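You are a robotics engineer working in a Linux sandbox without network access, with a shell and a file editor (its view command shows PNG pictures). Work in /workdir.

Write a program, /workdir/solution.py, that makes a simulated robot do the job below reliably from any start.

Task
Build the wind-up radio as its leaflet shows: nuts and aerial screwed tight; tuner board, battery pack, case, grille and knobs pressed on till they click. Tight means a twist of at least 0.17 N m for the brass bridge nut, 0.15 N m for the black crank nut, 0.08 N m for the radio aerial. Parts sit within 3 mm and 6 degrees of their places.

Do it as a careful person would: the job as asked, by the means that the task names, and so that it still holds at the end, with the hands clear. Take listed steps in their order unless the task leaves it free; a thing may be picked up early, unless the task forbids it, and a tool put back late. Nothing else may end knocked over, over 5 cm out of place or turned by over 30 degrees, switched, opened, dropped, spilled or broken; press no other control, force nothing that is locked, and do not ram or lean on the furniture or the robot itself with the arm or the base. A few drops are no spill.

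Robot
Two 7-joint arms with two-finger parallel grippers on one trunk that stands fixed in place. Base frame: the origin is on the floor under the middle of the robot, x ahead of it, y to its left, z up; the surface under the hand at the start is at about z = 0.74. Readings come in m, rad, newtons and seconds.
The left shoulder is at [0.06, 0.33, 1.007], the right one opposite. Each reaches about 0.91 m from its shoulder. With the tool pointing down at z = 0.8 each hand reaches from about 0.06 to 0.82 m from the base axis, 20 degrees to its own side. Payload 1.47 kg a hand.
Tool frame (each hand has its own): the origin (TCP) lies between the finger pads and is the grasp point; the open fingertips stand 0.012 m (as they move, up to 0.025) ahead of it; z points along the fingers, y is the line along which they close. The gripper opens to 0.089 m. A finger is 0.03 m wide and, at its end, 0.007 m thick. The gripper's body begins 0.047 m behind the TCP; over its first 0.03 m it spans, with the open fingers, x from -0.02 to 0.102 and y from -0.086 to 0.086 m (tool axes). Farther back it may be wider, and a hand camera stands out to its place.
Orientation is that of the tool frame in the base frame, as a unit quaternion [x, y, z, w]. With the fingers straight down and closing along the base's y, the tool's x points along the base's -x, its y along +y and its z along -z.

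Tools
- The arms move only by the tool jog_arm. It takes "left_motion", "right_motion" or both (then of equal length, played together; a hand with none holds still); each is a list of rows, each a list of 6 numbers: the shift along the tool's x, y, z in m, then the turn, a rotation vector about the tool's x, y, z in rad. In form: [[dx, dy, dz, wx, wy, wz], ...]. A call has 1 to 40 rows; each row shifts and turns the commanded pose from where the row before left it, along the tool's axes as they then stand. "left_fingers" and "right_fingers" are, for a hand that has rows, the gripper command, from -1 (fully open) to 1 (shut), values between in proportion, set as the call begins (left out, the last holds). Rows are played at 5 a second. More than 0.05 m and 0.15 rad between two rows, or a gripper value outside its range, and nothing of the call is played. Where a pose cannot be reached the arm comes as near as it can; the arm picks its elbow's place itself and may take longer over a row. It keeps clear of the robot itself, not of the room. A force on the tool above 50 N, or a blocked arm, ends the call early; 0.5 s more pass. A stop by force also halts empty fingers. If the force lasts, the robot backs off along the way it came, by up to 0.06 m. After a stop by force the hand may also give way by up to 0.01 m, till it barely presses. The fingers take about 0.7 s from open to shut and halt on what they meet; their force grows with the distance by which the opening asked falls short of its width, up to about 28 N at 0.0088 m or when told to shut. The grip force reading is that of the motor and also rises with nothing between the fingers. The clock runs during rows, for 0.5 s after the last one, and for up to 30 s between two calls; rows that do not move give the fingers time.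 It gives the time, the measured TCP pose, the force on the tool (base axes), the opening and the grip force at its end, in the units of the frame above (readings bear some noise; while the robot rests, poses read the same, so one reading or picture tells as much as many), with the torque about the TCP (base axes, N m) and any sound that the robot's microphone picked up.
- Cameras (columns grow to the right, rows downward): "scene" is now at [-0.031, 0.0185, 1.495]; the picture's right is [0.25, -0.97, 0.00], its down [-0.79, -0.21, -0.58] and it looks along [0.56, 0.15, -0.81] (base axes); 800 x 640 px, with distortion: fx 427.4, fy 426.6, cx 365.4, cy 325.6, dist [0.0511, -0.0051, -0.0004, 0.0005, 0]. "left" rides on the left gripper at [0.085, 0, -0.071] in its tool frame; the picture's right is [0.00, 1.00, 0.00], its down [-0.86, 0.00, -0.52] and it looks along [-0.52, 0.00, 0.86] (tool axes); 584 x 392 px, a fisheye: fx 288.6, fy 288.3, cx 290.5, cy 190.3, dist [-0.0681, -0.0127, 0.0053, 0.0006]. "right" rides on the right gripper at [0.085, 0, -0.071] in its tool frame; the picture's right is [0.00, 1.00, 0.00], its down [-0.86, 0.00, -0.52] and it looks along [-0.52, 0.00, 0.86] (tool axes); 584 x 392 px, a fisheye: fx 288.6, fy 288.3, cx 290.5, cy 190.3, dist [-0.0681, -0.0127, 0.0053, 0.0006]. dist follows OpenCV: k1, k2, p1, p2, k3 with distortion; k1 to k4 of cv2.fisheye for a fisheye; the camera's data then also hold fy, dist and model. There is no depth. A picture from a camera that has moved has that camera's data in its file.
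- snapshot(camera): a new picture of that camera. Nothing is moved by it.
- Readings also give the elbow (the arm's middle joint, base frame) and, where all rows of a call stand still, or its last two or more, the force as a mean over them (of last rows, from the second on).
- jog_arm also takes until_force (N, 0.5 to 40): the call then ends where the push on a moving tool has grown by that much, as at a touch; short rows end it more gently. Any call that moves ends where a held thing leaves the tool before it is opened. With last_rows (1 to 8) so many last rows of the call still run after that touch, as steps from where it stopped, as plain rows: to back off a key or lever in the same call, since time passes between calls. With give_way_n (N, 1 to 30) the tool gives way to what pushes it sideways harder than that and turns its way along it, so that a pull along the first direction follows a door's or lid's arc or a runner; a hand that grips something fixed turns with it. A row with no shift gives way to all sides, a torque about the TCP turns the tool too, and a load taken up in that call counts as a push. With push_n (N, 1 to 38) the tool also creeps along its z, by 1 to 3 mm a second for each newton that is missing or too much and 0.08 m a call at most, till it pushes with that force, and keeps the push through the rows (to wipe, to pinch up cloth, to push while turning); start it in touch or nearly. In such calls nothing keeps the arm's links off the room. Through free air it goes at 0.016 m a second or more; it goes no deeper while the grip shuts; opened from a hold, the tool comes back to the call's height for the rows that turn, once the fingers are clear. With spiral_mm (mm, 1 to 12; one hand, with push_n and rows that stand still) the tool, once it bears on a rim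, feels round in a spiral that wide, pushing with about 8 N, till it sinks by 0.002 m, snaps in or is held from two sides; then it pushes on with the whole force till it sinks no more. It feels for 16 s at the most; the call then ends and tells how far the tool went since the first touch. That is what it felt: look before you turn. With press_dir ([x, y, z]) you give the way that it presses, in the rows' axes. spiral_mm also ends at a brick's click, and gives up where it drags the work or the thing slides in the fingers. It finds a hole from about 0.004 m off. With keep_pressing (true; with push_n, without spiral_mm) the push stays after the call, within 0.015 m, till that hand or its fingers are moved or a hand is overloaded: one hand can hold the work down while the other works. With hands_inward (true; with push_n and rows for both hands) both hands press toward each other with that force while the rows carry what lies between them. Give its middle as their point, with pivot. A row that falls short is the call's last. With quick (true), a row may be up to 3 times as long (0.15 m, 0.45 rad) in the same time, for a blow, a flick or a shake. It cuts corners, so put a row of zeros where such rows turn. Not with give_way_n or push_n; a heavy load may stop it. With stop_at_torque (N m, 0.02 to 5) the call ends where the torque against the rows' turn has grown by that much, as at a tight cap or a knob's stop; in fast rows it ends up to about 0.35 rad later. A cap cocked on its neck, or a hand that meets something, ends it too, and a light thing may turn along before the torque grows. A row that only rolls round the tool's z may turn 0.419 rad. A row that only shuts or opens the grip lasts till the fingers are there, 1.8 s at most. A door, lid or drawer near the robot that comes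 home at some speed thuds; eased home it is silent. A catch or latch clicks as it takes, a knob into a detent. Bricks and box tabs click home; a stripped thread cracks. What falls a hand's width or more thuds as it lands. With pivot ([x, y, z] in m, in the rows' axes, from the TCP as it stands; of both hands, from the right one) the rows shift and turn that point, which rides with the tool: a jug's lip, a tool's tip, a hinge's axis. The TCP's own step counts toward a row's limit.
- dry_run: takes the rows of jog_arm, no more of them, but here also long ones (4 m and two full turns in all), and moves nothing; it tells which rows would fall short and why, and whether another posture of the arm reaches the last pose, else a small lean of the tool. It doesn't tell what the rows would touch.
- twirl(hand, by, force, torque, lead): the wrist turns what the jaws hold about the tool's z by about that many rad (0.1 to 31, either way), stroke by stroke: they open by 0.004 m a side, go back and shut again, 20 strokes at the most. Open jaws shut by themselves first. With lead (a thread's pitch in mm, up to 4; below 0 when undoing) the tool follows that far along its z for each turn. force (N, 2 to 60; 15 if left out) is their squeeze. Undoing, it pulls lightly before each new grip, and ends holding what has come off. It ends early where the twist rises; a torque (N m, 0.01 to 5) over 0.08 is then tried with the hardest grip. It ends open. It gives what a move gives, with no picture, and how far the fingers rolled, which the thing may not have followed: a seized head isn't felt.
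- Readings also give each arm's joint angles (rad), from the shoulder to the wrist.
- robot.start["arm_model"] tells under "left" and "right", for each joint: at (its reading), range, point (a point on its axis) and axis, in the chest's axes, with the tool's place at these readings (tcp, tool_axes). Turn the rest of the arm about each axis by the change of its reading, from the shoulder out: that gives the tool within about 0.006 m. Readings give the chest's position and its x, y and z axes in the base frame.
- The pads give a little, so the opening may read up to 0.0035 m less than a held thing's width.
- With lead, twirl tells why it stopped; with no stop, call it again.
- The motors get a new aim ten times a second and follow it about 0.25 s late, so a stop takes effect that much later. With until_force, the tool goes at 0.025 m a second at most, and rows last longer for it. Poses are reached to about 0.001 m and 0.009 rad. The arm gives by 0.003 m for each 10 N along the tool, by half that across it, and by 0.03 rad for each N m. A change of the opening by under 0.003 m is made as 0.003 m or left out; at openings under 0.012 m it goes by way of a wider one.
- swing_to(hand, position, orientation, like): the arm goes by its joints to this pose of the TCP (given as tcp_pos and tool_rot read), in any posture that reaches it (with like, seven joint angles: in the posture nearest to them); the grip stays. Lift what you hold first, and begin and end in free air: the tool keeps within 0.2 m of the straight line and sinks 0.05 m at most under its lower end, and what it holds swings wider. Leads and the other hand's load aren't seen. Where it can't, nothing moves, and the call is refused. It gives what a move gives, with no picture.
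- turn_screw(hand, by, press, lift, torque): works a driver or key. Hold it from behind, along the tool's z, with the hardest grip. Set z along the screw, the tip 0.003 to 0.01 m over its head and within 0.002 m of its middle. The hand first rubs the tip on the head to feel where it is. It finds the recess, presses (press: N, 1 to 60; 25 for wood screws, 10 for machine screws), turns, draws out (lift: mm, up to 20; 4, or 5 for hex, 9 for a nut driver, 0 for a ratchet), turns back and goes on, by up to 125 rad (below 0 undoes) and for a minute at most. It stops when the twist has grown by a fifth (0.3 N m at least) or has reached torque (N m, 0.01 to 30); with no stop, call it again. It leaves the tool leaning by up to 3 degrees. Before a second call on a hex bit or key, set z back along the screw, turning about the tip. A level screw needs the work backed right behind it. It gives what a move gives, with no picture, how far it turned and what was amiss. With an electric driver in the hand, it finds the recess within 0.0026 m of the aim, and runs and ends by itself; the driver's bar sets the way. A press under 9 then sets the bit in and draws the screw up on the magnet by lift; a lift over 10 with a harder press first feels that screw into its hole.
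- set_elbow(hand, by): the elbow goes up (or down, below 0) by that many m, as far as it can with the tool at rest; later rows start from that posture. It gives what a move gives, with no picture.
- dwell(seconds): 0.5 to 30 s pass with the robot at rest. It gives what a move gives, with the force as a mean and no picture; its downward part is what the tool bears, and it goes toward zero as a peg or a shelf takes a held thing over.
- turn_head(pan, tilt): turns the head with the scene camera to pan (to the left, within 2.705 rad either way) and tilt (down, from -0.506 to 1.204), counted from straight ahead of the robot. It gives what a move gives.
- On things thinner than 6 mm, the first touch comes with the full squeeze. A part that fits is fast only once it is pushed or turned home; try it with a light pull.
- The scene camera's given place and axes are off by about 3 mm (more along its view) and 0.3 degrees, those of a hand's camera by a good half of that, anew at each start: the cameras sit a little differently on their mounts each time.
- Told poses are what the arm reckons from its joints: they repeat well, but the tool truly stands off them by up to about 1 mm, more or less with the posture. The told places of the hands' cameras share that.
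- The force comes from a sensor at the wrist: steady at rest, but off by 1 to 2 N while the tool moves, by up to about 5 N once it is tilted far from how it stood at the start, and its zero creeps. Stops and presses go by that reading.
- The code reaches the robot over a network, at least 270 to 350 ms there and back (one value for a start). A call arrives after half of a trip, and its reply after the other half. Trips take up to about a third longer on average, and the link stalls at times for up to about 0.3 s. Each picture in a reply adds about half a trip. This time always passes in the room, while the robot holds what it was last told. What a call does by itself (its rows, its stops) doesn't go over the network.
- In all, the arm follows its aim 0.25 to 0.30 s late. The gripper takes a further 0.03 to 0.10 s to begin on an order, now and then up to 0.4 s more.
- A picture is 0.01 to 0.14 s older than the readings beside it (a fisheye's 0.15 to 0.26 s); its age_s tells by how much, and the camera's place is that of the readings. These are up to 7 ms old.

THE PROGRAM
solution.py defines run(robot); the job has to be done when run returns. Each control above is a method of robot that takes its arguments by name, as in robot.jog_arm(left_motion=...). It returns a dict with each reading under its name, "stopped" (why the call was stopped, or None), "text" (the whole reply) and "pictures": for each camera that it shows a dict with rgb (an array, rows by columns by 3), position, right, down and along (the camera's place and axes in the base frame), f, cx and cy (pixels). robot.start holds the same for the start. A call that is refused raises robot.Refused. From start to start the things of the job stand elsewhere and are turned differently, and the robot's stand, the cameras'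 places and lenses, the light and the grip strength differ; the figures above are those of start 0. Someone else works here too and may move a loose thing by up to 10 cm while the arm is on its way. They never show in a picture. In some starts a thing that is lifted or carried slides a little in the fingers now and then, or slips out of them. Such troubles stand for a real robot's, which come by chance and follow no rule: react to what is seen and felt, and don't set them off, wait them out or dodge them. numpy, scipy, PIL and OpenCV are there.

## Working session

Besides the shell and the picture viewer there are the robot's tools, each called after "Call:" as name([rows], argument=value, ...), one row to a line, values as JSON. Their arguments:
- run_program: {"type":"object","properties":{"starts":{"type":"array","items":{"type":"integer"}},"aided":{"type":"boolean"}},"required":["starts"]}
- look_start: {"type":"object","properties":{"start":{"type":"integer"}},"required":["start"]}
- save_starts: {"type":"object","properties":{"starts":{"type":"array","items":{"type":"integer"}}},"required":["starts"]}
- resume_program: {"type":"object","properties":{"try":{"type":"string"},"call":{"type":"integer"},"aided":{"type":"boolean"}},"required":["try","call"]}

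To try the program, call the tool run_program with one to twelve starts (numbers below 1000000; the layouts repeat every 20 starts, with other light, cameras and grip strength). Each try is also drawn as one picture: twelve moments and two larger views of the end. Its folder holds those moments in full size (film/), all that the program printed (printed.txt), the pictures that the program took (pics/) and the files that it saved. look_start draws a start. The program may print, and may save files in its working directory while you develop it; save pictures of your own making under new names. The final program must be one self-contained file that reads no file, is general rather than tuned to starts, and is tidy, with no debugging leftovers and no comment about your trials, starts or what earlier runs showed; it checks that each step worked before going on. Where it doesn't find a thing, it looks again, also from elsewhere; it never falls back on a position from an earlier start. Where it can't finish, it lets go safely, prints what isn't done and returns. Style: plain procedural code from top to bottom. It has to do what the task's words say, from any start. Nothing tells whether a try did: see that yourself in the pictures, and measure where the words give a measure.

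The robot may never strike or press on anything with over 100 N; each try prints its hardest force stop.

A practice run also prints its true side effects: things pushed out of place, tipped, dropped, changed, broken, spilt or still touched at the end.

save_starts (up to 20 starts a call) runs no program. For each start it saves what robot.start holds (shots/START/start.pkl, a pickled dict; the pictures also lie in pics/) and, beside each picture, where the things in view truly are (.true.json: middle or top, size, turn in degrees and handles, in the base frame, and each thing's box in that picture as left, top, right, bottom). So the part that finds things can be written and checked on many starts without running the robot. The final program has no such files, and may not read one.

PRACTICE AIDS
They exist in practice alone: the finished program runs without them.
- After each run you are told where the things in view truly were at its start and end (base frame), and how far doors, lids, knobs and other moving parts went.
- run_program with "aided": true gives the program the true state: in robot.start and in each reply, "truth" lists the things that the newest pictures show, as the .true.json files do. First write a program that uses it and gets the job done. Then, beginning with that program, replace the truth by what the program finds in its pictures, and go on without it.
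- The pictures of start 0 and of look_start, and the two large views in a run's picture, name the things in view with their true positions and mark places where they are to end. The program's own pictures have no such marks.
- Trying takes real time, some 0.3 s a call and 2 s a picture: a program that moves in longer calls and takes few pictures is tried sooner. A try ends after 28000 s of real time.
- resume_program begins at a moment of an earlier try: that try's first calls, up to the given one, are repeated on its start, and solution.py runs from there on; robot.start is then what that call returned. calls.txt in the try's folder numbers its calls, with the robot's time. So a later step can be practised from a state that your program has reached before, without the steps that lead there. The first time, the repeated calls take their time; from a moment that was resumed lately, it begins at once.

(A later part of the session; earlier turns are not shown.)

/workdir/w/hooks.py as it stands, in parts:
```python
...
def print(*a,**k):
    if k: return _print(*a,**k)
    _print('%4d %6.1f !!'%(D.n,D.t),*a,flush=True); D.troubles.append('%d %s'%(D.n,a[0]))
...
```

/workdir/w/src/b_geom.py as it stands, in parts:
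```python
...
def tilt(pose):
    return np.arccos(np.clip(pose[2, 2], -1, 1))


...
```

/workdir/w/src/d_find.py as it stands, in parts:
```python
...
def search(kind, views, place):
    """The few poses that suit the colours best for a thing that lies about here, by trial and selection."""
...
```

```bash
cd /workdir/runs; for s in 5 9 14 1; do echo "-- $s"; awk '/==== 8 /,/==== 9 /;/==== 17 /,0' 013_start$s/log.txt | grep -E "twirl|stop_at_torque|====|!!|still|radio|tighten ->" | sed 's/the commanded pose is now the measured one//; s/ (left hand)//; s/ (right hand)//; s/by=25 lead=1.0//' | cut -c1-215 | grep -v "radio 0\.[3-9].. *\[ *-\?0\.. *-\?0\." ; done
```

```text
-- 5
 225  544.8 ==== 8 brass nut
 234  563.5 still False brass nut[ 351. -345.  747.] tilt0 c-2.4 s0.10 [-1.3 -1.   0. ]
 234  563.5 !! brass nut: the brass nut isn't where it was
 258  601.6 still True brass nut[ 402. -363.  748.] tilt0 c0.8 s0.80 [-0.  -0.3  0.2]
 278  636.5 still True brass nut[440. 180. 747.] tilt0 c1.6 s0.82 [-0.2 -0.9 -0.1]
 289  712.6  . twirl left  torque=0.204 force=15 [555.6 164.5 829.3] F [-0.3, -0.3, -0.6] Tz 0.01 w37.5 fingers rolled: 17.628 | strokes: 7
 290  772.1  . twirl left  torque=0.204 force=15 [555.  164.2 828.5] F [-0.2, -0.1, -0.6] Tz 0.0 w37.2 fingers rolled: 15.708 | strokes: 6
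 291  806.2  . twirl left  torque=0.204 force=15 [554.9 164.6 827.9] F [-0.4, 0.0, -0.3] Tz 0.02 w35.3 fingers rolled: 4.765 | strokes: 4 | stopped: the twist at the wrist rose to the torque asked for
 294  810.4  . jog_arm left motion=25 stop_at_torque=0.238 [554.9 164.6 828. ] F [0.0, -0.1, -0.7] Tz -0.09 w24.8 stopped in row 3: the torque grew by the amount asked; 
 295  811.7 tighten -> True
 299  815.3 radio 0.63 [-1.   0.2 -0.2] [0.  0.  0.4]
 299  815.3 still True brass nut[555. 164. 799.] tilt0 c1.8 s0.78 [ 0.2 -0.  -0.4]
 299  815.3 ==== end brass nut True 270s
 299  815.3 ==== 9 battery
 644 1378.2 ==== 17 aerial
 653 1400.7 still True aerial[ 602. -347.  798.] tilt0 c0.8 s0.59 [-1.  -0.1  0. ]
 670 1427.9 still True aerial[558. 189. 874.] tilt0 c0.4 s0.61 [ 0.   0.  -0.2]
 681 1513.7  . twirl left  torque=0.096 force=60 [558.8 190.3 892.5] F [-0.5, -0.2, -0.5] Tz 0.03 w12.7 fingers rolled: 19.897 | strokes: 7
 682 1581.2  . twirl left  torque=0.096 force=60 [557.3 189.9 890.7] F [-0.3, -0.3, -0.4] Tz 0.02 w12.7 fingers rolled: 15.708 | strokes: 6
 683 1641.8  . twirl left  torque=0.096 force=60 [556.8 189.2 891. ] F [-0.4, 0.2, -0.6] Tz 0.03 w12.7 fingers rolled: 12.566 | strokes: 5
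 684 1712.5  . twirl left  torque=0.096 force=60 [558.3 188.9 891.4] F [-0.3, 0.1, -0.4] Tz 0.03 w12.7 fingers rolled: 15.708 | strokes: 6
 685 1784.5  . twirl left  torque=0.096 force=60 [558.5 190.6 890.9] F [-0.5, -0.2, -0.5] Tz 0.03 w12.7 fingers rolled: 15.708 | strokes: 6
 694 1796.2 radio 0.52 [ 1.3  0.6 -0.2] [ 0.  -0.  -0.2]
 699 1809.4  . jog_arm left motion=25 stop_at_torque=0.112 [559.4 191.4 857.7] F [-0.7, -0.2, -0.3] Tz 0.0 w15.5 stopped in row 8: the torque grew by the amount asked; 
 700 1810.6 tighten -> True
 704 1814.9 still True aerial[559. 191. 868.] tilt0 c1.1 s0.68 [ 0.  -0.  -0.1]
 704 1814.9 ==== end aerial True 437s
 704 1814.9 ==== 18 black nut
 711 1827.7 still True black nut[ 407. -161.  748.] tilt0 c2.0 s0.69 [ 1.2 -0.1 -0.1]
 719 1838.4 radio 0.65 [-1.  -0.9 -0.2] [-0.   0.   0.4]
 725 1911.8  . twirl left  torque=0.18 force=15 [496.4  55.1 877.5] F [-0.2, -0.2, -0.4] Tz 0.02 w37.5 fingers rolled: 19.722 | strokes: 7
 726 1972.1  . twirl left  torque=0.18 force=15 [496.5  54.4 876. ] F [-0.5, 0.1, -0.4] Tz 0.02 w36.9 fingers rolled: 15.708 | strokes: 6
 727 1995.7  . twirl left  torque=0.18 force=15 [496.2  55.6 876.5] F [-0.6, -0.1, -0.5] Tz 0.02 w37.5 fingers rolled: 2.339 | strokes: 3 | stopped: the twist at the wrist rose to the torque asked for
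 730 2001.2  . jog_arm left motion=25 stop_at_torque=0.21 [496.2  55.6 876.3] F [0.0, -0.3, -0.5] Tz -0.1 w24.8 stopped in row 5: the torque grew by the amount asked; 
 731 2002.4 tighten -> True
 735 2006.0 radio 0.64 [-0.3  1.3 -0.1] [ 0.  -0.  -0.1]
 735 2006.0 still True black nut[496.  55. 848.] tilt0 c2.1 s0.58 [ 0.1 -0.  -0.7]
 735 2006.0 ==== end black nut True 191s
-- 9
 375  905.9 ==== 8 brass nut
 383  920.5 still True brass nut[ 373. -275.  747.] tilt0 c2.0 s0.54 [0.7 0.3 0.1]
 397 1000.0  . twirl right  torque=0.204 force=15 [497.8  14.8 827.2] F [-0.4, 0.5, 1.1] Tz 0.0 w36.3 fingers rolled: 16.057 | strokes: 6
 398 1059.4  . twirl right  torque=0.204 force=15 [498.   14.4 824.7] F [0.2, 0.0, 1.4] Tz 0.01 w35.1 fingers rolled: 16.232 | strokes: 6
 399 1095.1  . twirl right  torque=0.204 force=15 [498.3  13.  824.6] F [-0.1, 0.0, 1.1] Tz 0.01 w35.1 fingers rolled: 5.62 | strokes: 4 | stopped: the twist at the wrist rose to the torque asked for
 402 1099.4  . jog_arm right motion=25 stop_at_torque=0.238 [498.6  13.2 824.5] F [0.8, 0.6, 1.4] Tz -0.12 w24.9 stopped in row 3: the torque grew by the amount asked; 
 403 1100.6 tighten -> True
 407 1104.3 radio 0.39 [1.4 0.6 0.2] [-0.  -0.   0.6]
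 407 1104.3 still True brass nut[497.  14. 800.] tilt0 c0.9 s0.75 [ 0.1 -0.1  0.2]
 407 1104.3 ==== end brass nut True 198s
 407 1104.3 ==== 9 battery
 882 1898.3 ==== 17 aerial
 890 1919.2 still True aerial[ 567. -305.  798.] tilt0 c0.7 s0.65 [-0.  0.  0.]
 898 1932.3 radio 0.49 [-1.1 -1.1  0.2] [-0.   0.   0.1]
 907 2010.3  . twirl right  torque=0.096 force=60 [492.6 -11.7 893.9] F [1.2, 0.2, 1.1] Tz 0.02 w12.9 fingers rolled: 17.104 | strokes: 6
 908 2077.9  . twirl right  torque=0.096 force=60 [492.9 -12.7 892.4] F [0.7, 0.5, 1.2] Tz 0.02 w12.9 fingers rolled: 15.708 | strokes: 6
 909 2150.7  . twirl right  torque=0.096 force=60 [494.  -14.1 892.6] F [0.8, 0.8, 0.8] Tz 0.01 w12.9 fingers rolled: 15.708 | strokes: 6
 910 2211.8  . twirl right  torque=0.096 force=60 [493.1 -13.2 891.7] F [1.4, 0.3, 1.2] Tz 0.01 w12.9 fingers rolled: 12.566 | strokes: 5
 911 2284.7  . twirl right  torque=0.096 force=60 [492.9 -13.1 891.2] F [1.5, 0.8, 1.1] Tz 0.0 w12.9 fingers rolled: 15.708 | strokes: 6
 920 2296.8 radio 0.41 [-0.9  1.8  0.2] [-0.   0.   0.8]
 925 2309.9  . jog_arm right motion=25 stop_at_torque=0.112 [494.9 -10.1 857. ] F [1.4, 0.5, 0.8] Tz 0.18 w15.6 stopped in row 12: the torque grew by the amount asked; 
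 926 2311.2 tighten -> True
 930 2315.5 still True aerial[495. -11. 869.] tilt0 c1.2 s0.59 [-0.1  0.   0.3]
 930 2315.5 ==== end aerial True 417s
 930 2315.5 ==== 18 black nut
 939 2335.7 still True black nut[275. -29. 748.] tilt0 c1.4 s0.69 [ 0.8 -0.3 -0.1]
 947 2347.6 radio 0.54 [2.8 1.1 0.1] [ 0.   0.  -0.2]
 953 2418.4  . twirl left  torque=0.18 force=15 [571.9 113.3 874.1] F [0.1, -0.4, 1.4] Tz 0.0 w36.3 fingers rolled: 19.024 | strokes: 7
 954 2479.8  . twirl left  torque=0.18 force=15 [571.6 113.8 872.5] F [0.4, -0.1, 2.1] Tz 0.0 w37.5 fingers rolled: 16.232 | strokes: 6
 955 2503.3  . twirl left  torque=0.18 force=15 [571.6 113.6 872.2] F [0.3, 0.1, 2.2] Tz 0.0 w37.5 fingers rolled: 2.304 | strokes: 3 | stopped: the twist at the wrist rose to the torque asked for
 958 2508.1  . jog_arm left motion=25 stop_at_torque=0.21 [571.6 113.5 872.1] F [0.7, 0.1, 2.0] Tz -0.06 w24.3 stopped in row 4: the torque grew by the amount asked; 
 959 2509.5 tighten -> True
 963 2513.2 still True black nut[571. 113. 849.] tilt0 c1.8 s0.68 [ 0.3 -0.  -0.5]
 963 2513.2 ==== end black nut True 198s
 965 2518.4 ## undone [] troubles ["219 brass nut: the fingers didn't close on the brass nut as they should", "226 brass nut: the radio isn't where it was", "259 brass nut: the fingers didn't close on the brass nut 
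-- 14
 378  874.9 ==== 8 brass nut
 385  886.4 still True brass nut[ 338. -167.  747.] tilt0 c2.2 s0.54 [-0.6 -0.5 -0. ]
 396  962.8  . twirl left  torque=0.204 force=15 [563.3  41.  825.3] F [-0.4, 0.2, 0.3] Tz -0.03 w37.6 fingers rolled: 16.93 | strokes: 6
 397 1022.7  . twirl left  torque=0.204 force=15 [563.3  41.2 823.9] F [-0.6, 0.3, 0.4] Tz -0.02 w37.2 fingers rolled: 15.708 | strokes: 6
 398 1058.0  . twirl left  torque=0.204 force=15 [563.2  41.5 822.9] F [-0.8, 0.3, 0.2] Tz -0.02 w35.2 fingers rolled: 5.637 | strokes: 4 | stopped: the twist at the wrist rose to the torque asked for
 401 1062.4  . jog_arm left motion=25 stop_at_torque=0.238 [563.3  41.5 822.7] F [-0.4, 0.5, 0.5] Tz -0.12 w24.9 stopped in row 3: the torque grew by the amount asked; 
 402 1063.7 tighten -> True
 406 1067.5 still True brass nut[563.  41. 800.] tilt0 c2.2 s0.64 [-0.  -0.1 -0.4]
 406 1067.5 ==== end brass nut True 193s
 406 1067.5 ==== 9 battery
 767 1693.3 ==== 17 aerial
 776 1716.8 still False aerial[ 615. -244.  798.] tilt0 c-1.0 s0.10 [-1.2  0.9  0. ]
 776 1716.8 !! aerial: the aerial isn't where it was
 800 1765.2 still True aerial[ 615. -257.  798.] tilt0 c0.5 s0.69 [ 0.3  0.1 -0. ]
 814 1854.2  . twirl right  torque=0.096 force=60 [556.5  16.1 883.4] F [-0.1, 0.2, -0.9] Tz 0.0 w12.7 fingers rolled: 19.897 | strokes: 7
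 815 1921.9  . twirl right  torque=0.096 force=60 [556.4  16.2 882.6] F [-0.2, 0.2, -0.9] Tz 0.0 w12.7 fingers rolled: 15.533 | strokes: 6
 816 1991.2  . twirl right  torque=0.096 force=60 [557.4  16.8 882.3] F [0.0, 0.3, -1.0] Tz 0.0 w12.7 fingers rolled: 15.708 | strokes: 6
 817 2062.4  . twirl right  torque=0.096 force=60 [557.6  19.1 883.3] F [0.0, 0.5, -0.7] Tz -0.01 w12.7 fingers rolled: 15.708 | strokes: 6
 818 2133.9  . twirl right  torque=0.096 force=60 [555.5  18.7 882.7] F [-0.3, 0.6, -1.0] Tz 0.0 w12.7 fingers rolled: 15.708 | strokes: 6
 827 2146.8 radio 0.53 [-0.6 -1.6  0.1] [-0.   0.   0.1]
 832 2158.4  . jog_arm right motion=25 stop_at_torque=0.112 [556.3  16.8 858.1] F [-0.6, 0.0, -1.0] Tz -0.12 w15.6 stopped in row 4: the torque grew by the amount asked; 
 833 2159.8 tighten -> True
 837 2164.2 still True aerial[556.  18. 870.] tilt0 c1.2 s0.58 [-0.  -0.   1.1]
 837 2164.2 ==== end aerial True 471s
 837 2164.2 ==== 18 black nut
 844 2181.7 still True black nut[ 581. -325.  748.] tilt0 c1.5 s0.70 [-0.4  0.5  0.1]
 865 2220.3 still True black nut[390. -60. 748.] tilt0 c1.1 s0.74 [-0.  -0.2 -0.1]
 873 2232.3 radio 0.62 [ 2.9  2.  -0. ] [-0.  -0.  -0.1]
 879 2301.0  . twirl left  torque=0.18 force=15 [637.4 139.3 880.1] F [-0.2, 0.6, 0.3] Tz -0.02 w37.6 fingers rolled: 17.104 | strokes: 6
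 880 2361.0  . twirl left  torque=0.18 force=15 [638.2 139.1 878.2] F [-0.5, 0.5, 0.5] Tz -0.02 w37.6 fingers rolled: 16.057 | strokes: 6
 881 2394.9  . twirl left  torque=0.18 force=15 [638.1 139.3 878.3] F [-0.5, 0.3, 0.2] Tz -0.03 w37.6 fingers rolled: 4.503 | strokes: 4 | stopped: the twist at the wrist rose to the torque asked for
 884 2399.7  . jog_arm left motion=25 stop_at_torque=0.21 [638.2 139.5 878.7] F [-0.5, 0.1, 0.4] Tz -0.04 w24.9 stopped in row 3: the torque grew by the amount asked; 
 885 2400.9 tighten -> True
 889 2404.9 still True black nut[638. 139. 849.] tilt0 c2.2 s0.65 [-0.   0.1 -0.4]
 889 2404.9 ==== end black nut True 241s
 891 2410.6 ## undone [] troubles ["240 brass nut: the fingers didn't close on the brass nut as they should", "247 brass nut: the radio isn't where it was", "276 brass nut: the fingers didn't close on the brass nut 
-- 1
 519 1043.1 ==== 8 brass nut
 526 1052.6 still True brass nut[ 338. -242.  747.] tilt0 c1.9 s0.52 [ 0.2 -0.3 -0. ]
 537 1127.0  . twirl left  torque=0.204 force=15 [571.6 -14.2 826.3] F [-0.1, -0.2, 0.4] Tz 0.02 w37.5 fingers rolled: 17.104 | strokes: 6
 538 1187.1  . twirl left  torque=0.204 force=15 [571.5 -14.4 825. ] F [0.1, -0.1, 0.3] Tz 0.04 w37.2 fingers rolled: 15.708 | strokes: 6
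 539 1222.5  . twirl left  torque=0.204 force=15 [571.5 -14.7 824.5] F [0.3, -0.1, 0.3] Tz 0.03 w36.3 fingers rolled: 5.219 | strokes: 4 | stopped: the twist at the wrist rose to the torque asked for
 542 1226.6  . jog_arm left motion=25 stop_at_torque=0.238 [571.8 -14.4 824.2] F [-1.2, 0.5, 1.3] Tz -0.09 w24.9 stopped in row 3: the torque grew by the amount asked; 
 543 1227.8 tighten -> True
 547 1231.4 still True brass nut[572. -15. 800.] tilt0 c0.9 s0.82 [-0.  -0.1 -0.3]
 547 1231.4 ==== end brass nut True 188s
 547 1231.4 ==== 9 battery
 990 1960.7 ==== 17 aerial
 999 1982.7 still True aerial[ 616. -386.  798.] tilt0 c0.3 s0.58 [ 0.7 -0.4  0. ]
1013 2069.3  . twirl right  torque=0.096 force=60 [573.5 -36.6 890.8] F [-1.7, -0.7, 1.0] Tz 0.0 w12.9 fingers rolled: 19.548 | strokes: 7
1014 2136.6  . twirl right  torque=0.096 force=60 [573.7 -36.5 889.4] F [-1.4, -0.2, 1.2] Tz 0.0 w12.9 fingers rolled: 15.359 | strokes: 6
1015 2206.8  . twirl right  torque=0.096 force=60 [572.8 -37.2 888.6] F [-1.6, 0.0, 1.5] Tz 0.0 w12.9 fingers rolled: 15.708 | strokes: 6
1016 2277.6  . twirl right  torque=0.096 force=60 [572.2 -33.5 887.8] F [-1.8, -0.1, 1.4] Tz -0.01 w12.9 fingers rolled: 15.708 | strokes: 6
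1017 2348.2  . twirl right  torque=0.096 force=60 [571.4 -33.6 887.1] F [-1.7, -0.2, 1.0] Tz 0.0 w12.9 fingers rolled: 15.708 | strokes: 6
1024 2356.8 radio 0.52 [-1.2 -1.9  0.2] [-0.  0. -0.]
1029 2368.5  . jog_arm right motion=25 stop_at_torque=0.112 [571.8 -36.2 857.2] F [-1.7, 0.8, 1.5] Tz -0.23 w15.6 stopped in row 7: the torque grew by the amount asked; 
1030 2369.8 tighten -> True
1034 2373.9 still True aerial[572. -36. 869.] tilt0 c1.0 s0.64 [ 0. -0.  1.]
1034 2373.9 ==== end aerial True 413s
1034 2373.9 ==== 18 black nut
1043 2393.7 still True black nut[358. -71. 748.] tilt0 c2.2 s0.64 [-0.3 -0.2 -0.1]
1051 2404.5 radio 0.69 [ 1.4  1.5 -0.2] [-0.   0.  -0.4]
1057 2471.7  . twirl left  torque=0.18 force=15 [597.2 108.1 878.4] F [-0.3, -1.1, 0.9] Tz 0.04 w37.5 fingers rolled: 15.882 | strokes: 6
1058 2541.0  . twirl left  torque=0.18 force=15 [597.4 108.6 875.5] F [-0.3, -0.9, 0.8] Tz 0.04 w37.5 fingers rolled: 19.373 | strokes: 7
1059 2564.6  . twirl left  torque=0.18 force=15 [597.3 108.9 875.3] F [-0.2, -1.0, 0.9] Tz 0.05 w36.3 fingers rolled: 2.356 | strokes: 3 | stopped: the twist at the wrist rose to the torque asked for
1062 2570.8  . jog_arm left motion=25 stop_at_torque=0.21 [597.4 109.  875.5] F [0.4, -0.9, 0.7] Tz -0.01 w24.9 stopped in row 6: the torque grew by the amount asked; 
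1063 2572.0 tighten -> True
1067 2575.5 still True black nut[598. 109. 849.] tilt0 c2.1 s0.68 [0.1 0.1 0.1]
1067 2575.5 ==== end black nut True 202s
1069 2581.4 ## undone [] troubles ["97 drum: the drum isn't where it was", '213 red gear: the red gear slipped out of the fingers', "458 brass nut: the fingers didn't close on the brass nut as they should", "465 bra
```

```bash
cd /workdir/runs; for s in 5 9 14 1; do echo "-- $s"; awk '/==== 17 /,/==== end/' 013_start$s/log.txt | grep -B3 -A5 "tighten$" | sed 's/the commanded pose is now the measured one//; s/ (left hand)//; s/ (right hand)//' | cut -c1-175 | grep -v tighten ; done; awk '/==== 17 /,/twirl/' 013_start5/log.txt | cut -c1-170
```

```text
-- 5
 694 1796.2 radio 0.52 [ 1.3  0.6 -0.2] [ 0.  -0.  -0.2]
 695 1798.2  . jog_arm left motion=1 [520.3 190.4 913.1] F [-1.5, -0.9, -1.1] Tz 0.1 w24.8 
 696 1802.1  . jog_arm left motion=7 until_force=4.0 [558.9 191.4 857.6] F [-1.4, -0.8, -1.2] Tz 0.1 w24.8 
 697 1803.8  . jog_arm left motion=4 [559.1 191.2 857.7] F [-1.2, -0.6, -0.5] Tz 0.02 w24.8 
 698 1805.1  . jog_arm left motion=1 fingers=1.0 [559.3 191.6 857.7] F [-1.4, 0.2, -0.6] Tz -0.04 w15.5 
 699 1809.4  . jog_arm left motion=25 stop_at_torque=0.112 [559.4 191.4 857.7] F [-0.7, -0.2, -0.3] Tz 0.0 w15.5 stopped in row 8: the torque grew by the amount asked; 
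 700 1810.6  . jog_arm left motion=1 fingers=0.428 [559.3 191.4 857.6] F [-1.4, -0.6, -0.8] Tz 0.02 w25.1 
-- 9
 920 2296.8 radio 0.41 [-0.9  1.8  0.2] [-0.   0.   0.8]
 921 2298.8  . jog_arm right motion=1 [473.3 -41.3 911.8] F [2.0, 0.2, 1.1] Tz 0.16 w24.9 
 922 2302.7  . jog_arm right motion=7 until_force=4.0 [495.8  -9.9 857. ] F [1.6, 0.2, 1.1] Tz 0.14 w24.9 
 923 2304.6  . jog_arm right motion=4 [495.3 -10.1 857.3] F [1.9, 0.8, 0.6] Tz 0.21 w24.9 
 924 2305.9  . jog_arm right motion=1 fingers=1.0 [494.3  -9.9 857.2] F [-0.8, 0.6, 1.0] Tz 0.23 w15.6 
 925 2309.9  . jog_arm right motion=25 stop_at_torque=0.112 [494.9 -10.1 857. ] F [1.4, 0.5, 0.8] Tz 0.18 w15.6 stopped in row 12: the torque grew by the amount asked; 
 926 2311.2  . jog_arm right motion=1 fingers=0.428 [494.9 -10.  857. ] F [2.2, 0.5, 0.8] Tz 0.21 w25.2 
-- 14
 827 2146.8 radio 0.53 [-0.6 -1.6  0.1] [-0.   0.   0.1]
 828 2149.0  . jog_arm right motion=1 [533.2 -12.9 912.8] F [-0.9, 1.2, -1.3] Tz -0.13 w24.9 
 829 2153.0  . jog_arm right motion=7 until_force=4.0 [556.3  17.2 858.2] F [-0.6, 1.0, -1.1] Tz -0.1 w24.9 
 830 2154.8  . jog_arm right motion=4 [556.   17.8 858.7] F [-1.0, 1.1, -0.7] Tz -0.1 w24.9 
 831 2156.2  . jog_arm right motion=1 fingers=1.0 [556.2  16.7 858.1] F [-0.8, 1.0, -1.2] Tz -0.15 w15.6 
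 832 2158.4  . jog_arm right motion=25 stop_at_torque=0.112 [556.3  16.8 858.1] F [-0.6, 0.0, -1.0] Tz -0.12 w15.6 stopped in row 4: the torque grew by the amount asked; 
 833 2159.8  . jog_arm right motion=1 fingers=0.428 [556.3  16.8 858.2] F [-0.9, 1.0, -1.1] Tz -0.09 w25.3 
-- 1
1024 2356.8 radio 0.52 [-1.2 -1.9  0.2] [-0.  0. -0.]
1025 2358.8  . jog_arm right motion=1 [545.6 -63.6 912.5] F [-1.6, -0.1, 1.3] Tz -0.1 w24.9 
1026 2362.7  . jog_arm right motion=7 until_force=4.0 [572.5 -35.9 857.9] F [-1.5, 0.0, 1.4] Tz -0.09 w24.9 
1027 2364.3  . jog_arm right motion=4 [572.2 -36.2 858. ] F [-1.8, 0.2, 1.2] Tz -0.15 w24.9 
1028 2365.5  . jog_arm right motion=1 fingers=1.0 [571.7 -36.2 857.2] F [-3.1, 0.5, 1.2] Tz -0.16 w15.6 
1029 2368.5  . jog_arm right motion=25 stop_at_torque=0.112 [571.8 -36.2 857.2] F [-1.7, 0.8, 1.5] Tz -0.23 w15.6 stopped in row 7: the torque grew by the amount asked; 
1030 2369.8  . jog_arm right motion=1 fingers=0.428 [571.7 -36.2 857.1] F [-1.7, 0.1, 1.1] Tz -0.14 w25.5 
 644 1378.2 ==== 17 aerial
 644 1378.2 plan aerial[ 603. -347.  798.] tilt0 c0.0 s0.58 right w6 th10 tip[-1.  0. 41.] pick 10 8s
 645 1388.7  . jog_arm right motion=1 fingers=0.649 [ 330.2 -309.9 1379.7] F [-0.8, 0.3, 0.0] Tz -0.04 w15.5 
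 646 1390.0  . jog_arm left motion=2 [497.7  55.5 946.1] F [-0.5, 0.1, -0.5] Tz 0.0 w33.5 
 647 1393.8  . swing_to left  [ 231.5  596.8 1112.8] F [-0.4, -0.1, -0.6] Tz 0.01 w33.5 
 648 1395.0  . swing_to left  [ 199.9  599.8 1119.7] F [-0.4, 0.0, -0.6] Tz 0.0 w33.5 
 649 1397.4  . swing_to right  [ 586.5 -347.7  947.6] F [-0.6, 0.2, 0.3] Tz 0.0 w15.5 
 651 1399.4  . jog_arm right motion=4 [ 586.6 -347.9  885.2] F [-0.5, 0.2, 0.2] Tz 0.0 w15.5 
 653 1400.7 still True aerial[ 602. -347.  798.] tilt0 c0.8 s0.59 [-1.  -0.1  0. ]
 654 1402.5  . jog_arm right motion=1 [ 586.1 -347.9  879.5] F [-0.5, 0.4, 0.5] Tz -0.01 w15.5 
 655 1406.5  . jog_arm right motion=7 until_force=5.0 [ 597.9 -346.5  809.8] F [-0.5, 0.5, 0.2] Tz -0.01 w15.5 
 656 1407.7  . jog_arm right motion=1 fingers=1.0 [ 598.1 -346.9  809.9] F [-0.4, 0.5, 0.2] Tz -0.02 w5.9 
 657 1409.2  . jog_arm right motion=3 [ 597.8 -346.9  835.1] F [-0.6, 0.2, -0.2] Tz 0.0 w5.9 
 659 1413.9  . jog_arm right motion=17 [557.  186.6 915.8] F [-0.6, 0.2, -0.3] Tz -0.01 w5.9 
 661 1415.2 load aerial 0.55 [3.61 3.16 3.39] [-0.5  0.1 -0.1] [ 0.  -0.1  0. ]
 661 1415.2 radio 0.61 [-0.5  0.1  0.2] [-0.  -0.   0.3]
 662 1417.9  . jog_arm right motion=2 [555.4 186.6 896.3] F [-0.7, 0.7, 0.0] Tz -0.02 w5.9 
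 664 1419.2 load aerial 0.52 [3.11 2.68 2.24] [ 0.1 -0.  -0. ] [-0.   0.1 -0. ]
 664 1419.2 radio 0.52 [-0.2 -0.1  0.2] [-0. -0.  0.]
 665 1421.7  . jog_arm right motion=1 [555.6 186.7 894.2] F [-0.5, 0.3, 0.1] Tz -0.01 w5.9 
 665 1421.7 height 13.9
 666 1423.3  . jog_arm right motion=4 until_force=4.0 [555.7 187.3 886. ] F [-0.7, 0.6, 0.3] Tz -0.01 w5.9 stopped in row 3 (right hand): touch
 666 1423.3 height 5.7
 666 1423.3 height 5.7
 667 1424.5  . jog_arm right motion=1 fingers=0.649 [555.8 186.2 886.1] F [-0.8, 0.6, 0.0] Tz -0.02 w16.1 
 668 1426.5  . jog_arm right motion=6 [546.9 178.1 961.8] F [-0.7, 0.2, -0.1] Tz -0.01 w16.1 
 670 1427.9 radio 0.59 [0.4 0.2 0.2] [-0.  -0.   0.1]
 670 1427.9 still True aerial[558. 189. 874.] tilt0 c0.4 s0.61 [ 0.   0.  -0.2]
 671 1430.3  . jog_arm left motion=1 fingers=0.649 [ 200.2  599.9 1119.7] F [-0.5, 0.0, -0.5] Tz 0.01 w15.5 
 672 1432.4  . jog_arm right motion=2 [ 528.5  159.9 1013.7] F [-0.5, 0.5, 0.2] Tz -0.01 w16.1 
 673 1436.0  . swing_to right  [ 330.  -310.  1380.7] F [-0.8, 0.3, 0.2] Tz -0.04 w16.1 
 674 1438.7  . swing_to left  [ 558.   188.5 1010.9] F [-0.2, 0.1, -0.8] Tz 0.01 w15.5 
 676 1440.7  . jog_arm left motion=4 [559.  190.3 964.4] F [-0.5, 0.0, -0.4] Tz 0.01 w15.5 
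 678 1442.1 radio 0.69 [-0.1  0.3 -0.1] [-0.   0.  -0.4]
 679 1444.1  . jog_arm left motion=1 [558.2 188.8 957.8] F [-0.4, 0.1, -0.6] Tz 0.01 w15.5 
 680 1447.8  . jog_arm left motion=6 until_force=4.0 [558.5 189.  895.5] F [-0.3, -0.2, -0.6] Tz 0.02 w15.5 
 681 1513.7  . twirl left by=25 lead=1.0 torque=0.096 force=60 [558.8 190.3 892.5] F [-0.5, -0.2, -0.5] Tz 0.03 w12.7 fingers rolled: 19.897 | strokes: 7
```

```bash
cd /workdir/runs; awk '/==== 4 /,0' 013_start3/log.txt | cut -c1-200 | head -42; echo; grep -B12 -A3 "96 .*!!" 013_start3/log.txt | cut -c1-260
```

```text
 180  330.2 ==== 4 spacer
 180  330.2 plan spacer[418. -49. 758.] tilt0 c0.8 s0.75 left w16 th0 tip[ 0.  0. 20.] pick 0 2s
 181  334.5  . jog_arm left motion=1 fingers=0.423 [617.8 195.7 825.1] F [0.2, -1.6, 1.0] Tz 0.0 w25.2 
 182  336.3  . jog_arm left motion=4 [617.2 195.7 938.7] F [0.1, -1.0, 0.3] Tz 0.0 w25.2 
 183  339.1  . swing_to left  [418.2 -49.5 936.1] F [0.7, -0.5, 0.9] Tz 0.0 w25.2 
 185  341.5  . jog_arm left motion=6 [418.2 -48.9 812.3] F [0.8, -0.6, 0.9] Tz 0.0 w25.2 
 187  342.9 still True spacer[419. -50. 758.] tilt0 c1.1 s0.59 [ 1.  -0.6 -0. ]
 188  344.7  . jog_arm left motion=1 [419.2 -50.4 806.8] F [0.4, -0.4, 1.1] Tz 0.0 w25.2 
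 189  346.8  . jog_arm left motion=4 until_force=5.0 [418.8 -50.5 785.4] F [0.6, -0.4, 1.4] Tz -0.01 w25.2 
 190  348.1  . jog_arm left motion=1 fingers=1.0 [419.2 -50.1 785.5] F [0.4, -0.9, 1.1] Tz 0.0 w15.5 
 191  349.5  . jog_arm left motion=3 [419.1 -50.3 810.6] F [0.1, -0.7, 0.9] Tz 0.0 w15.5 
 193  352.6  . jog_arm left motion=8 [613.7  72.9 874.1] F [0.4, -0.6, 0.8] Tz 0.0 w15.5 
 195  353.9 load spacer 0.48 [2.57 2.49 2.07] [-0.6 -0.1 -0.2] [ 0.   0.2 -0. ]
 195  353.9 radio 0.59 [-0.2  0.4  0. ] [-0. -0. -0.]
 196  356.3  . jog_arm left motion=2 [611.6  72.6 853.8] F [0.6, -0.8, 0.7] Tz -0.01 w15.5 
 196  356.3 height 57.0
 197  360.3  . jog_arm left motion=6 until_force=4.0 [612.6  72.6 797.4] F [0.5, -0.6, 1.3] Tz 0.0 w15.5 stopped in row 6 (left hand): touch
 197  360.3 height 0.6
 197  360.3 height 0.6
 198  361.6  . jog_arm left motion=1 fingers=0.423 [612.6  72.6 797.3] F [0.5, -0.8, 0.9] Tz 0.0 w25.2 
 199  362.9  . jog_arm left motion=2 [612.4  72.3 824.8] F [0.3, -0.5, 0.9] Tz 0.0 w25.6 
 201  364.2 radio 0.55 [ 0.2 -0.   0.2] [-0.  0.  0.]
 201  364.2 still False spacer[612.  73. 769.] tilt0 c-0.9 s0.39 [ 0.2 -0.  -0.7]
 202  366.6  . jog_arm left motion=1 fingers=-1.0 [612.4  72.3 824.4] F [0.6, -0.6, 0.7] Tz 0.0 w88.8 
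 204  369.0  . jog_arm left motion=5 [612.6  81.3 838.5] F [0.6, -0.2, 0.6] Tz 0.01 w88.8 
 207  372.6  . jog_arm left motion=4 [611.9  81.2 925.9] F [0.6, 0.0, 0.0] Tz 0.02 w88.8 
 208  377.2  . swing_to left  [610.   43.9 924.5] F [1.0, -0.7, 0.7] Tz 0.01 w88.8 
 210  379.4  . jog_arm left motion=5 [612.8  43.2 831.2] F [0.6, -0.5, 0.9] Tz 0.0 w88.8 
 213  383.0  . jog_arm left motion=4 [609.1  44.3 924.5] F [0.6, -0.3, 0.6] Tz 0.01 w88.8 
 214  389.1  . swing_to left  [589.3  73.3 926.3] F [0.2, -0.7, 0.6] Tz 0.02 w88.8 
 216  391.1  . jog_arm left motion=4 [587.9  73.4 878.1] F [0.3, -0.7, 0.6] Tz 0.02 w88.8 
 218  392.5 still False spacer[612.  73. 770.] tilt0 c-0.5 s0.41 [ 0.2 -0.1 -0.2]
 218  392.5 !! spacer: the spacer doesn't sit on its place
 218  392.5 plan failed spacer[404.  71. 760.] tilt1 c0.1 s0.77
 218  392.5 !! spacer: no way was found to take the spacer
 218  392.5 plan failed spacer[404.  71. 760.] tilt1 c0.1 s0.77
 218  392.5 !! spacer: no way was found to take the spacer
 218  392.5 plan failed spacer[404.  71. 760.] tilt1 c0.1 s0.77
 218  392.5 !! spacer: no way was found to take the spacer
 218  392.5 plan failed spacer[404.  71. 760.] tilt1 c0.1 s0.77
 218  392.5 !! spacer: no way was found to take the spacer
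 218  392.5 plan failed spacer[404.  71. 760.] tilt1 c0.1 s0.77

  84  174.2  . jog_arm right motion=1 [ 581.5 -330.5  850.8] F [0.3, 0.0, -0.2] Tz 0.01 w25.6 
  85  176.7  . jog_arm right motion=5 until_force=5.0 [ 586.2 -330.4  820.9] F [0.1, 0.2, -0.2] Tz 0.0 w25.6 
  86  178.2  . jog_arm right motion=1 fingers=1.0 [ 586.5 -329.9  821.2] F [0.9, 0.1, 0.0] Tz 0.0 w14.7 
  87  179.7  . jog_arm right motion=3 [ 586.9 -329.3  846.3] F [0.3, 0.2, -2.0] Tz 0.0 w14.7 
  88  179.7  . dry_run right hand would fall short: row 9, 10, 11, 12, 13 (row 9: joint 6 at its end (1 is at the shoulder); short by 0.039 m and 0.035 rad; another posture of the arm reaches the last pose)
  89  179.7  . dry_run right hand would fall short: row 4, 5, 6, 7, 8, 9, 10, 11, 12, 13, 14, 15, 16, 17, 18, 19, 20, 21, 22, 23, 24, 25 (row 4: joint 6, 7 at its end (1 is at the shoulder); short by 0.003 m and 0.07 rad; a
  90  182.7  . jog_arm right motion=6 [ 586.3 -330.5 1032.4] F [0.0, 0.0, -1.9] Tz 0.0 w14.7 
  91  182.7 REFUSED swing_to it found no way there; nothing moved
  93  185.9  . jog_arm right motion=8 [ 420.1 -179.7 1080.7] F [0.5, 0.2, -1.9] Tz 0.01 w14.7 
  94  185.9  . dry_run right hand would fall short: row 6, 7, 8, 9, 10, 11 (row 6: joint 6, 7 at its end (1 is at the shoulder); short by 0.038 m and 0.052 rad; another posture of the arm reaches the last pose)
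  95  185.9  . dry_run right hand would fall short: row 2, 3, 4, 5, 6, 7, 8, 9, 10, 11, 12, 13, 14, 20, 21, 22, 23, 24 (row 2: joint 6, 7 at its end (1 is at the shoulder); short by 0.011 m and 0.157 rad; another posture of
  96  185.9 REFUSED swing_to it found no way there; nothing moved
  96  185.9 !! drum: the hand found no way
  98  190.4  . jog_arm right motion=11 [ 586.  -330.4  844.9] F [0.0, 0.5, -1.6] Tz 0.0 w14.7 
 100  191.8 load drum 0.35 [3.56 3.63 3.63] [-0.2  0.4  0. ] [ 0.  -0.2  0. ]
 101  193.7  . jog_arm right motion=1 [ 585.6 -328.8  840.6] F [0.6, 0.1, -2.0] Tz 0.0 w14.7 
```

```bash
cd /workdir/w; python3 show.py 013_start3 "020[0-9]_seat" "021*_seat" half=40 cols=4 size=360; ls ../runs/013_start3/v | tail -12
```

```text
0156_seat0.pkl
0163_pick0.pkl
0171_radio.pkl
0180_radio.pkl
0180_seat0.pkl
0187_pick0.pkl
0195_radio.pkl
0201_radio.pkl
0201_seat0.pkl
0218_seat0.pkl
0218_seat1.pkl
0218_seat2.pkl
```

View /workdir/w/a.png

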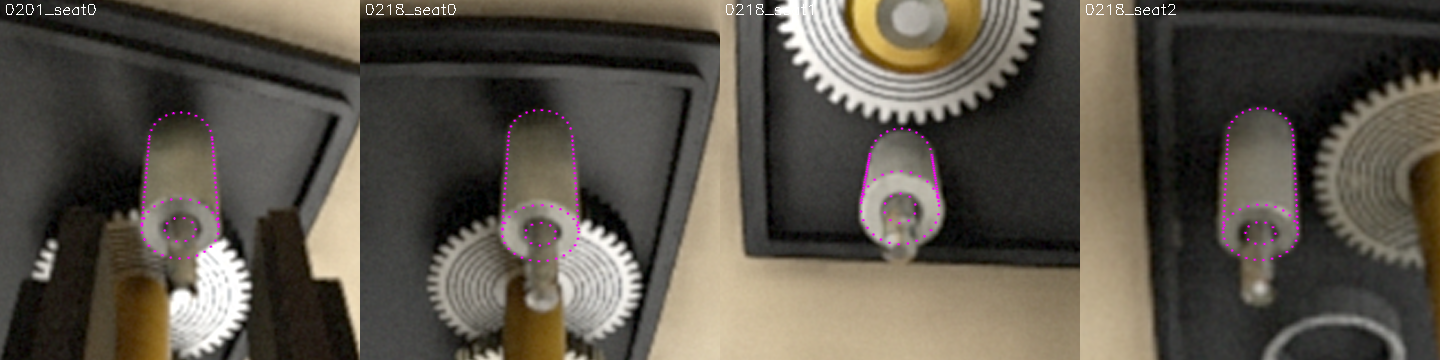

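```bash
cd /workdir/runs; python3 - <<'EOF'
import re,glob,collections
S=collections.defaultdict(list)
for f in sorted(glob.glob('013_start*/log.txt')):
    L=open(f).read().split('\n')
    for i,l in enumerate(L):
        m=re.search(r'still (\w+) ([a-z ]+)\[(.*?)\] tilt(\d+) c(-?[\d.]+) s([\d.]+)\?? \[(.*)\]',l)
        if m:
            seat=' radio ' in L[i-1] or float(m[3].split()[2])>765 and m[2] not in('drum','case','aerial','bridge','dynamo','tuner')
            S[m[2],'seat' if seat else 'pick'].append('%s%s/%s'%('' if m[1]=='True' else '!',m[5],m[6][1:])+('/%.0f'%float(m[7].split()[2]) if seat else ''))
for k in sorted(S): print(k,' '.join(S[k]))
EOF
grep -h "^ *[0-9]* *[0-9.]* load" 013_start*/log.txt | awk '{print}' | python3 -c "
import sys,re,collections
S=collections.defaultdict(list)
for l in sys.stdin:
    m=re.search(r'load ([a-z ]+) ([\d.]+) \[(.*?)\] \[(.*?)\] \[(.*?)\]',l); d=[float(x) for x in m[4].split()]; r=[float(x) for x in m[5].split()]
    if max(map(abs,d))>1.6 or max(map(abs,r))>1.5 or float(m[2])<.25: print(l.strip())
"
```

```text
('aerial', 'pick') 0.3/.58 !-1.0/.10 0.5/.69 0.8/.59 0.7/.65
('aerial', 'seat') 1.0/.64/1 1.2/.58/1 0.4/.61/-0 1.1/.68/-0 1.2/.59/0
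('battery', 'pick') 2.3/.45 1.9/.56 2.3/.63 0.6/.57 2.4/.53
('battery', 'seat') 0.9/.68/0 2.2/.55/-0 0.9/.61/2 1.6/.61/1
('black nut', 'pick') 2.2/.64 1.5/.70 1.1/.74 2.0/.69 1.4/.69
('black nut', 'seat') 2.1/.68/0 2.2/.65/-0 2.1/.58/-1 1.8/.68/-0
('brass nut', 'pick') 2.1/.56 1.9/.52 2.1/.55 2.2/.54 2.2/.81 !-2.4/.10 0.8/.80 1.6/.82 2.3/.48 2.0/.54
('brass nut', 'seat') 1.9/.50/5 1.4/.64/1 1.0/.65/0 0.9/.82/-0 2.3/.50/5 1.9/.54/4 2.1/.47/3 2.2/.47/1 2.3/.55/-0 2.2/.64/-0 2.2/.85/-0 1.8/.78/-0 2.3/.45/7 0.6/.78/1 0.8/.62/1 2.2/.52/-0 1.9/.56/-0 0.9/.75/0
('bridge', 'pick') 2.0/.59 2.2/.74 2.3/.80 1.8/.74
('bridge', 'seat') 2.0/.60/-1 2.4/.60/-0 2.2/.70/0 0.1/.70/0
('case', 'pick') 2.1/.64 2.0/.65 1.9/.69 2.0/.72 1.9/.62 2.1/.68 1.7/.63 2.0/.68
('case', 'seat') 1.7/.66/1 2.1/.69/0 2.0/.61/0 1.9/.65/0
('crank', 'pick') 1.1/.65 1.5/.59 0.6/.55 2.1/.46
('crank', 'seat') 0.6/.49/-2 0.9/.41/1 0.6/.45/1 !1.1/.32/-1 1.2/.37/1
('cream gear', 'pick') 1.4/.54 1.8/.45 2.0/.63 1.8/.50 1.6/.56 1.7/.55
('cream gear', 'seat') 1.7/.51/-1 1.8/.37/2 1.4/.68/-0 1.6/.60/-1 1.4/.58/-1 1.5/.57/-1
('drum', 'pick') !-2.4/.08 2.1/.50 2.0/.65 1.8/.68 1.6/.59 2.0/.62 2.0/.58 1.3/.61
('drum', 'seat') 1.4/.53/2 1.4/.63/0 1.3/.53/2 0.8/.52/-2 1.1/.60/2 1.3/.62/-2
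('dynamo', 'pick') 1.6/.41 1.4/.46 1.5/.40 1.0/.48 0.1/.69 1.5/.42
('dynamo', 'seat') 0.4/.61/1 0.7/.53/-0 0.5/.58/-1 0.4/.71/-2 0.6/.61/-1 0.5/.58/1
('grille', 'pick') -0.4/.73 1.0/.67 1.0/.65 1.2/.71 1.8/.63 2.0/.75
('grille', 'seat') 2.0/.80/1 2.0/.89/-0 2.3/.89/0 1.9/.83/1 1.9/.82/-1 2.3/.66/1
('knob', 'pick') 0.8/.62 1.8/.58 1.1/.49 1.1/.62 1.5/.58 1.2/.66 1.4/.53 2.1/.54 1.8/.59 1.9/.60
('knob', 'seat') 0.8/.69/1 1.0/.70/-1 1.9/.61/-0 0.8/.53/2 1.9/.72/-0 2.1/.72/-0 1.5/.84/-1 1.1/.68/1 1.8/.71/-1 2.1/.69/1
('red gear', 'pick') 1.0/.47 0.9/.46 2.3/.43 2.2/.35 2.4/.51 2.3/.31 2.0/.36 2.4/.40 2.0/.39 1.9/.53 2.4/.37
('red gear', 'seat') 2.1/.41/0 !-0.0/.37/0 2.3/.30/0 2.3/.39/0 2.4/.64/-1 2.0/.44/0 2.1/.42/0
('spacer', 'pick') 1.0/.40 1.2/.57 1.4/.39 1.6/.59 1.1/.59 0.8/.43 2.0/.55 1.3/.42 1.1/.51
('spacer', 'seat') 1.9/.55/0 -0.0/.53/-0 2.0/.46/0 -1.5/.65/0 -0.5/.45/0 0.9/.81/5 !0.1/.39/-5 0.2/.47/-0 -1.3/.52/0 !-0.9/.39/-1 !-0.5/.41/-0 -0.9/.59/-0 1.2/.48/-0 -1.2/.48/-0 -1.9/.51/-0
('speaker', 'pick') 1.8/.62 2.0/.47 2.1/.57 1.9/.76
('speaker', 'seat') 0.8/.48/-0 0.5/.61/0 0.0/.77/0 0.6/.83/0
('tuner', 'pick') 0.6/.48 1.6/.66 0.8/.42 1.5/.67 1.3/.63 1.7/.76 1.8/.84 1.5/.74
('tuner', 'seat') 0.8/.55/1 1.6/.68/0 0.5/.65/0 1.4/.69/1
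350  591.5 load red gear 0.40 [1.82 3.02 3.31] [-5.7 -0.  -0.4] [-0.  -5.7  0. ]
425  707.8 load bridge 0.69 [3.09 4.84 4.86] [0.4 0.  2.1] [0.  1.  0.1]
582 1283.5 load battery 0.68 [3.22 3.84 3.51] [-0.2 -0.1 -0.9] [ 0.  -3.3 -0. ]
767 1603.6 load knob 0.62 [1.54 2.91 2.57] [-1.7 -0.   2. ] [-0.   5.5  0. ]
814 1679.8 load knob 0.35 [3.38 3.81 3.95] [-1.7  0.1 -0.2] [ 0.  -0.1  0. ]
860 1750.9 load grille 0.66 [2.4  3.19 4.28] [-0.8 -0.1 -4.2] [-0.   1.4  0. ]
68  147.6 load dynamo 0.20 [1.27 1.33 1.94] [1.7 0.2 0.3] [ 0.  -0.2  0. ]
71  151.2 load dynamo 0.38 [1.53 1.58 2.23] [-7.9 -0.   0.4] [ -0.  -35.4  -0. ]
74  155.7 load dynamo 0.51 [2.34 2.85 4.08] [5.5 0.  0.4] [-0.  37.7 -0. ]
116  230.8 load drum 0.55 [2.74 3.38 3.36] [ 0.9 -0.1 -1.6] [-0.  -1.9 -0. ]
655 1510.5 load knob 0.60 [1.9  2.96 2.53] [-2.  -0.   0.6] [-0.   5.4  0. ]
687 1565.0 load knob 0.67 [4.04 4.92 4.92] [-1.8  0.1  1.3] [0.  5.9 0. ]
61  128.3 load dynamo 0.67 [2.83 4.13 2.56] [-1.3  0.  -0.6] [ -0.  -10.7  -0. ]
44   96.9 load dynamo 0.28 [1.81 1.95 2.  ] [-1.9 -0.1 -0.3] [ 0.   0.3 -0. ]
561 1251.8 load knob 0.57 [3.38 3.93 4.31] [-2.   0.  -0.1] [ 0.   5.6 -0. ]
442 1161.8 load battery 0.54 [3.54 3.23 3.63] [-1.7 -0.  -0.3] [-0. -0.  0.]
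445 1165.5 load battery 0.62 [2.61 3.92 3.64] [ 2.6  0.4 -1.9] [-0.   1.6  0.2]
631 1499.1 load knob 0.55 [1.67 2.5  1.81] [-1.2 -0.1  0.8] [-0.   5.6  0. ]
795 1750.3 load knob 0.49 [3.35 3.98 3.98] [-1.4 -0.   1.5] [-0. -2. -0.]
```

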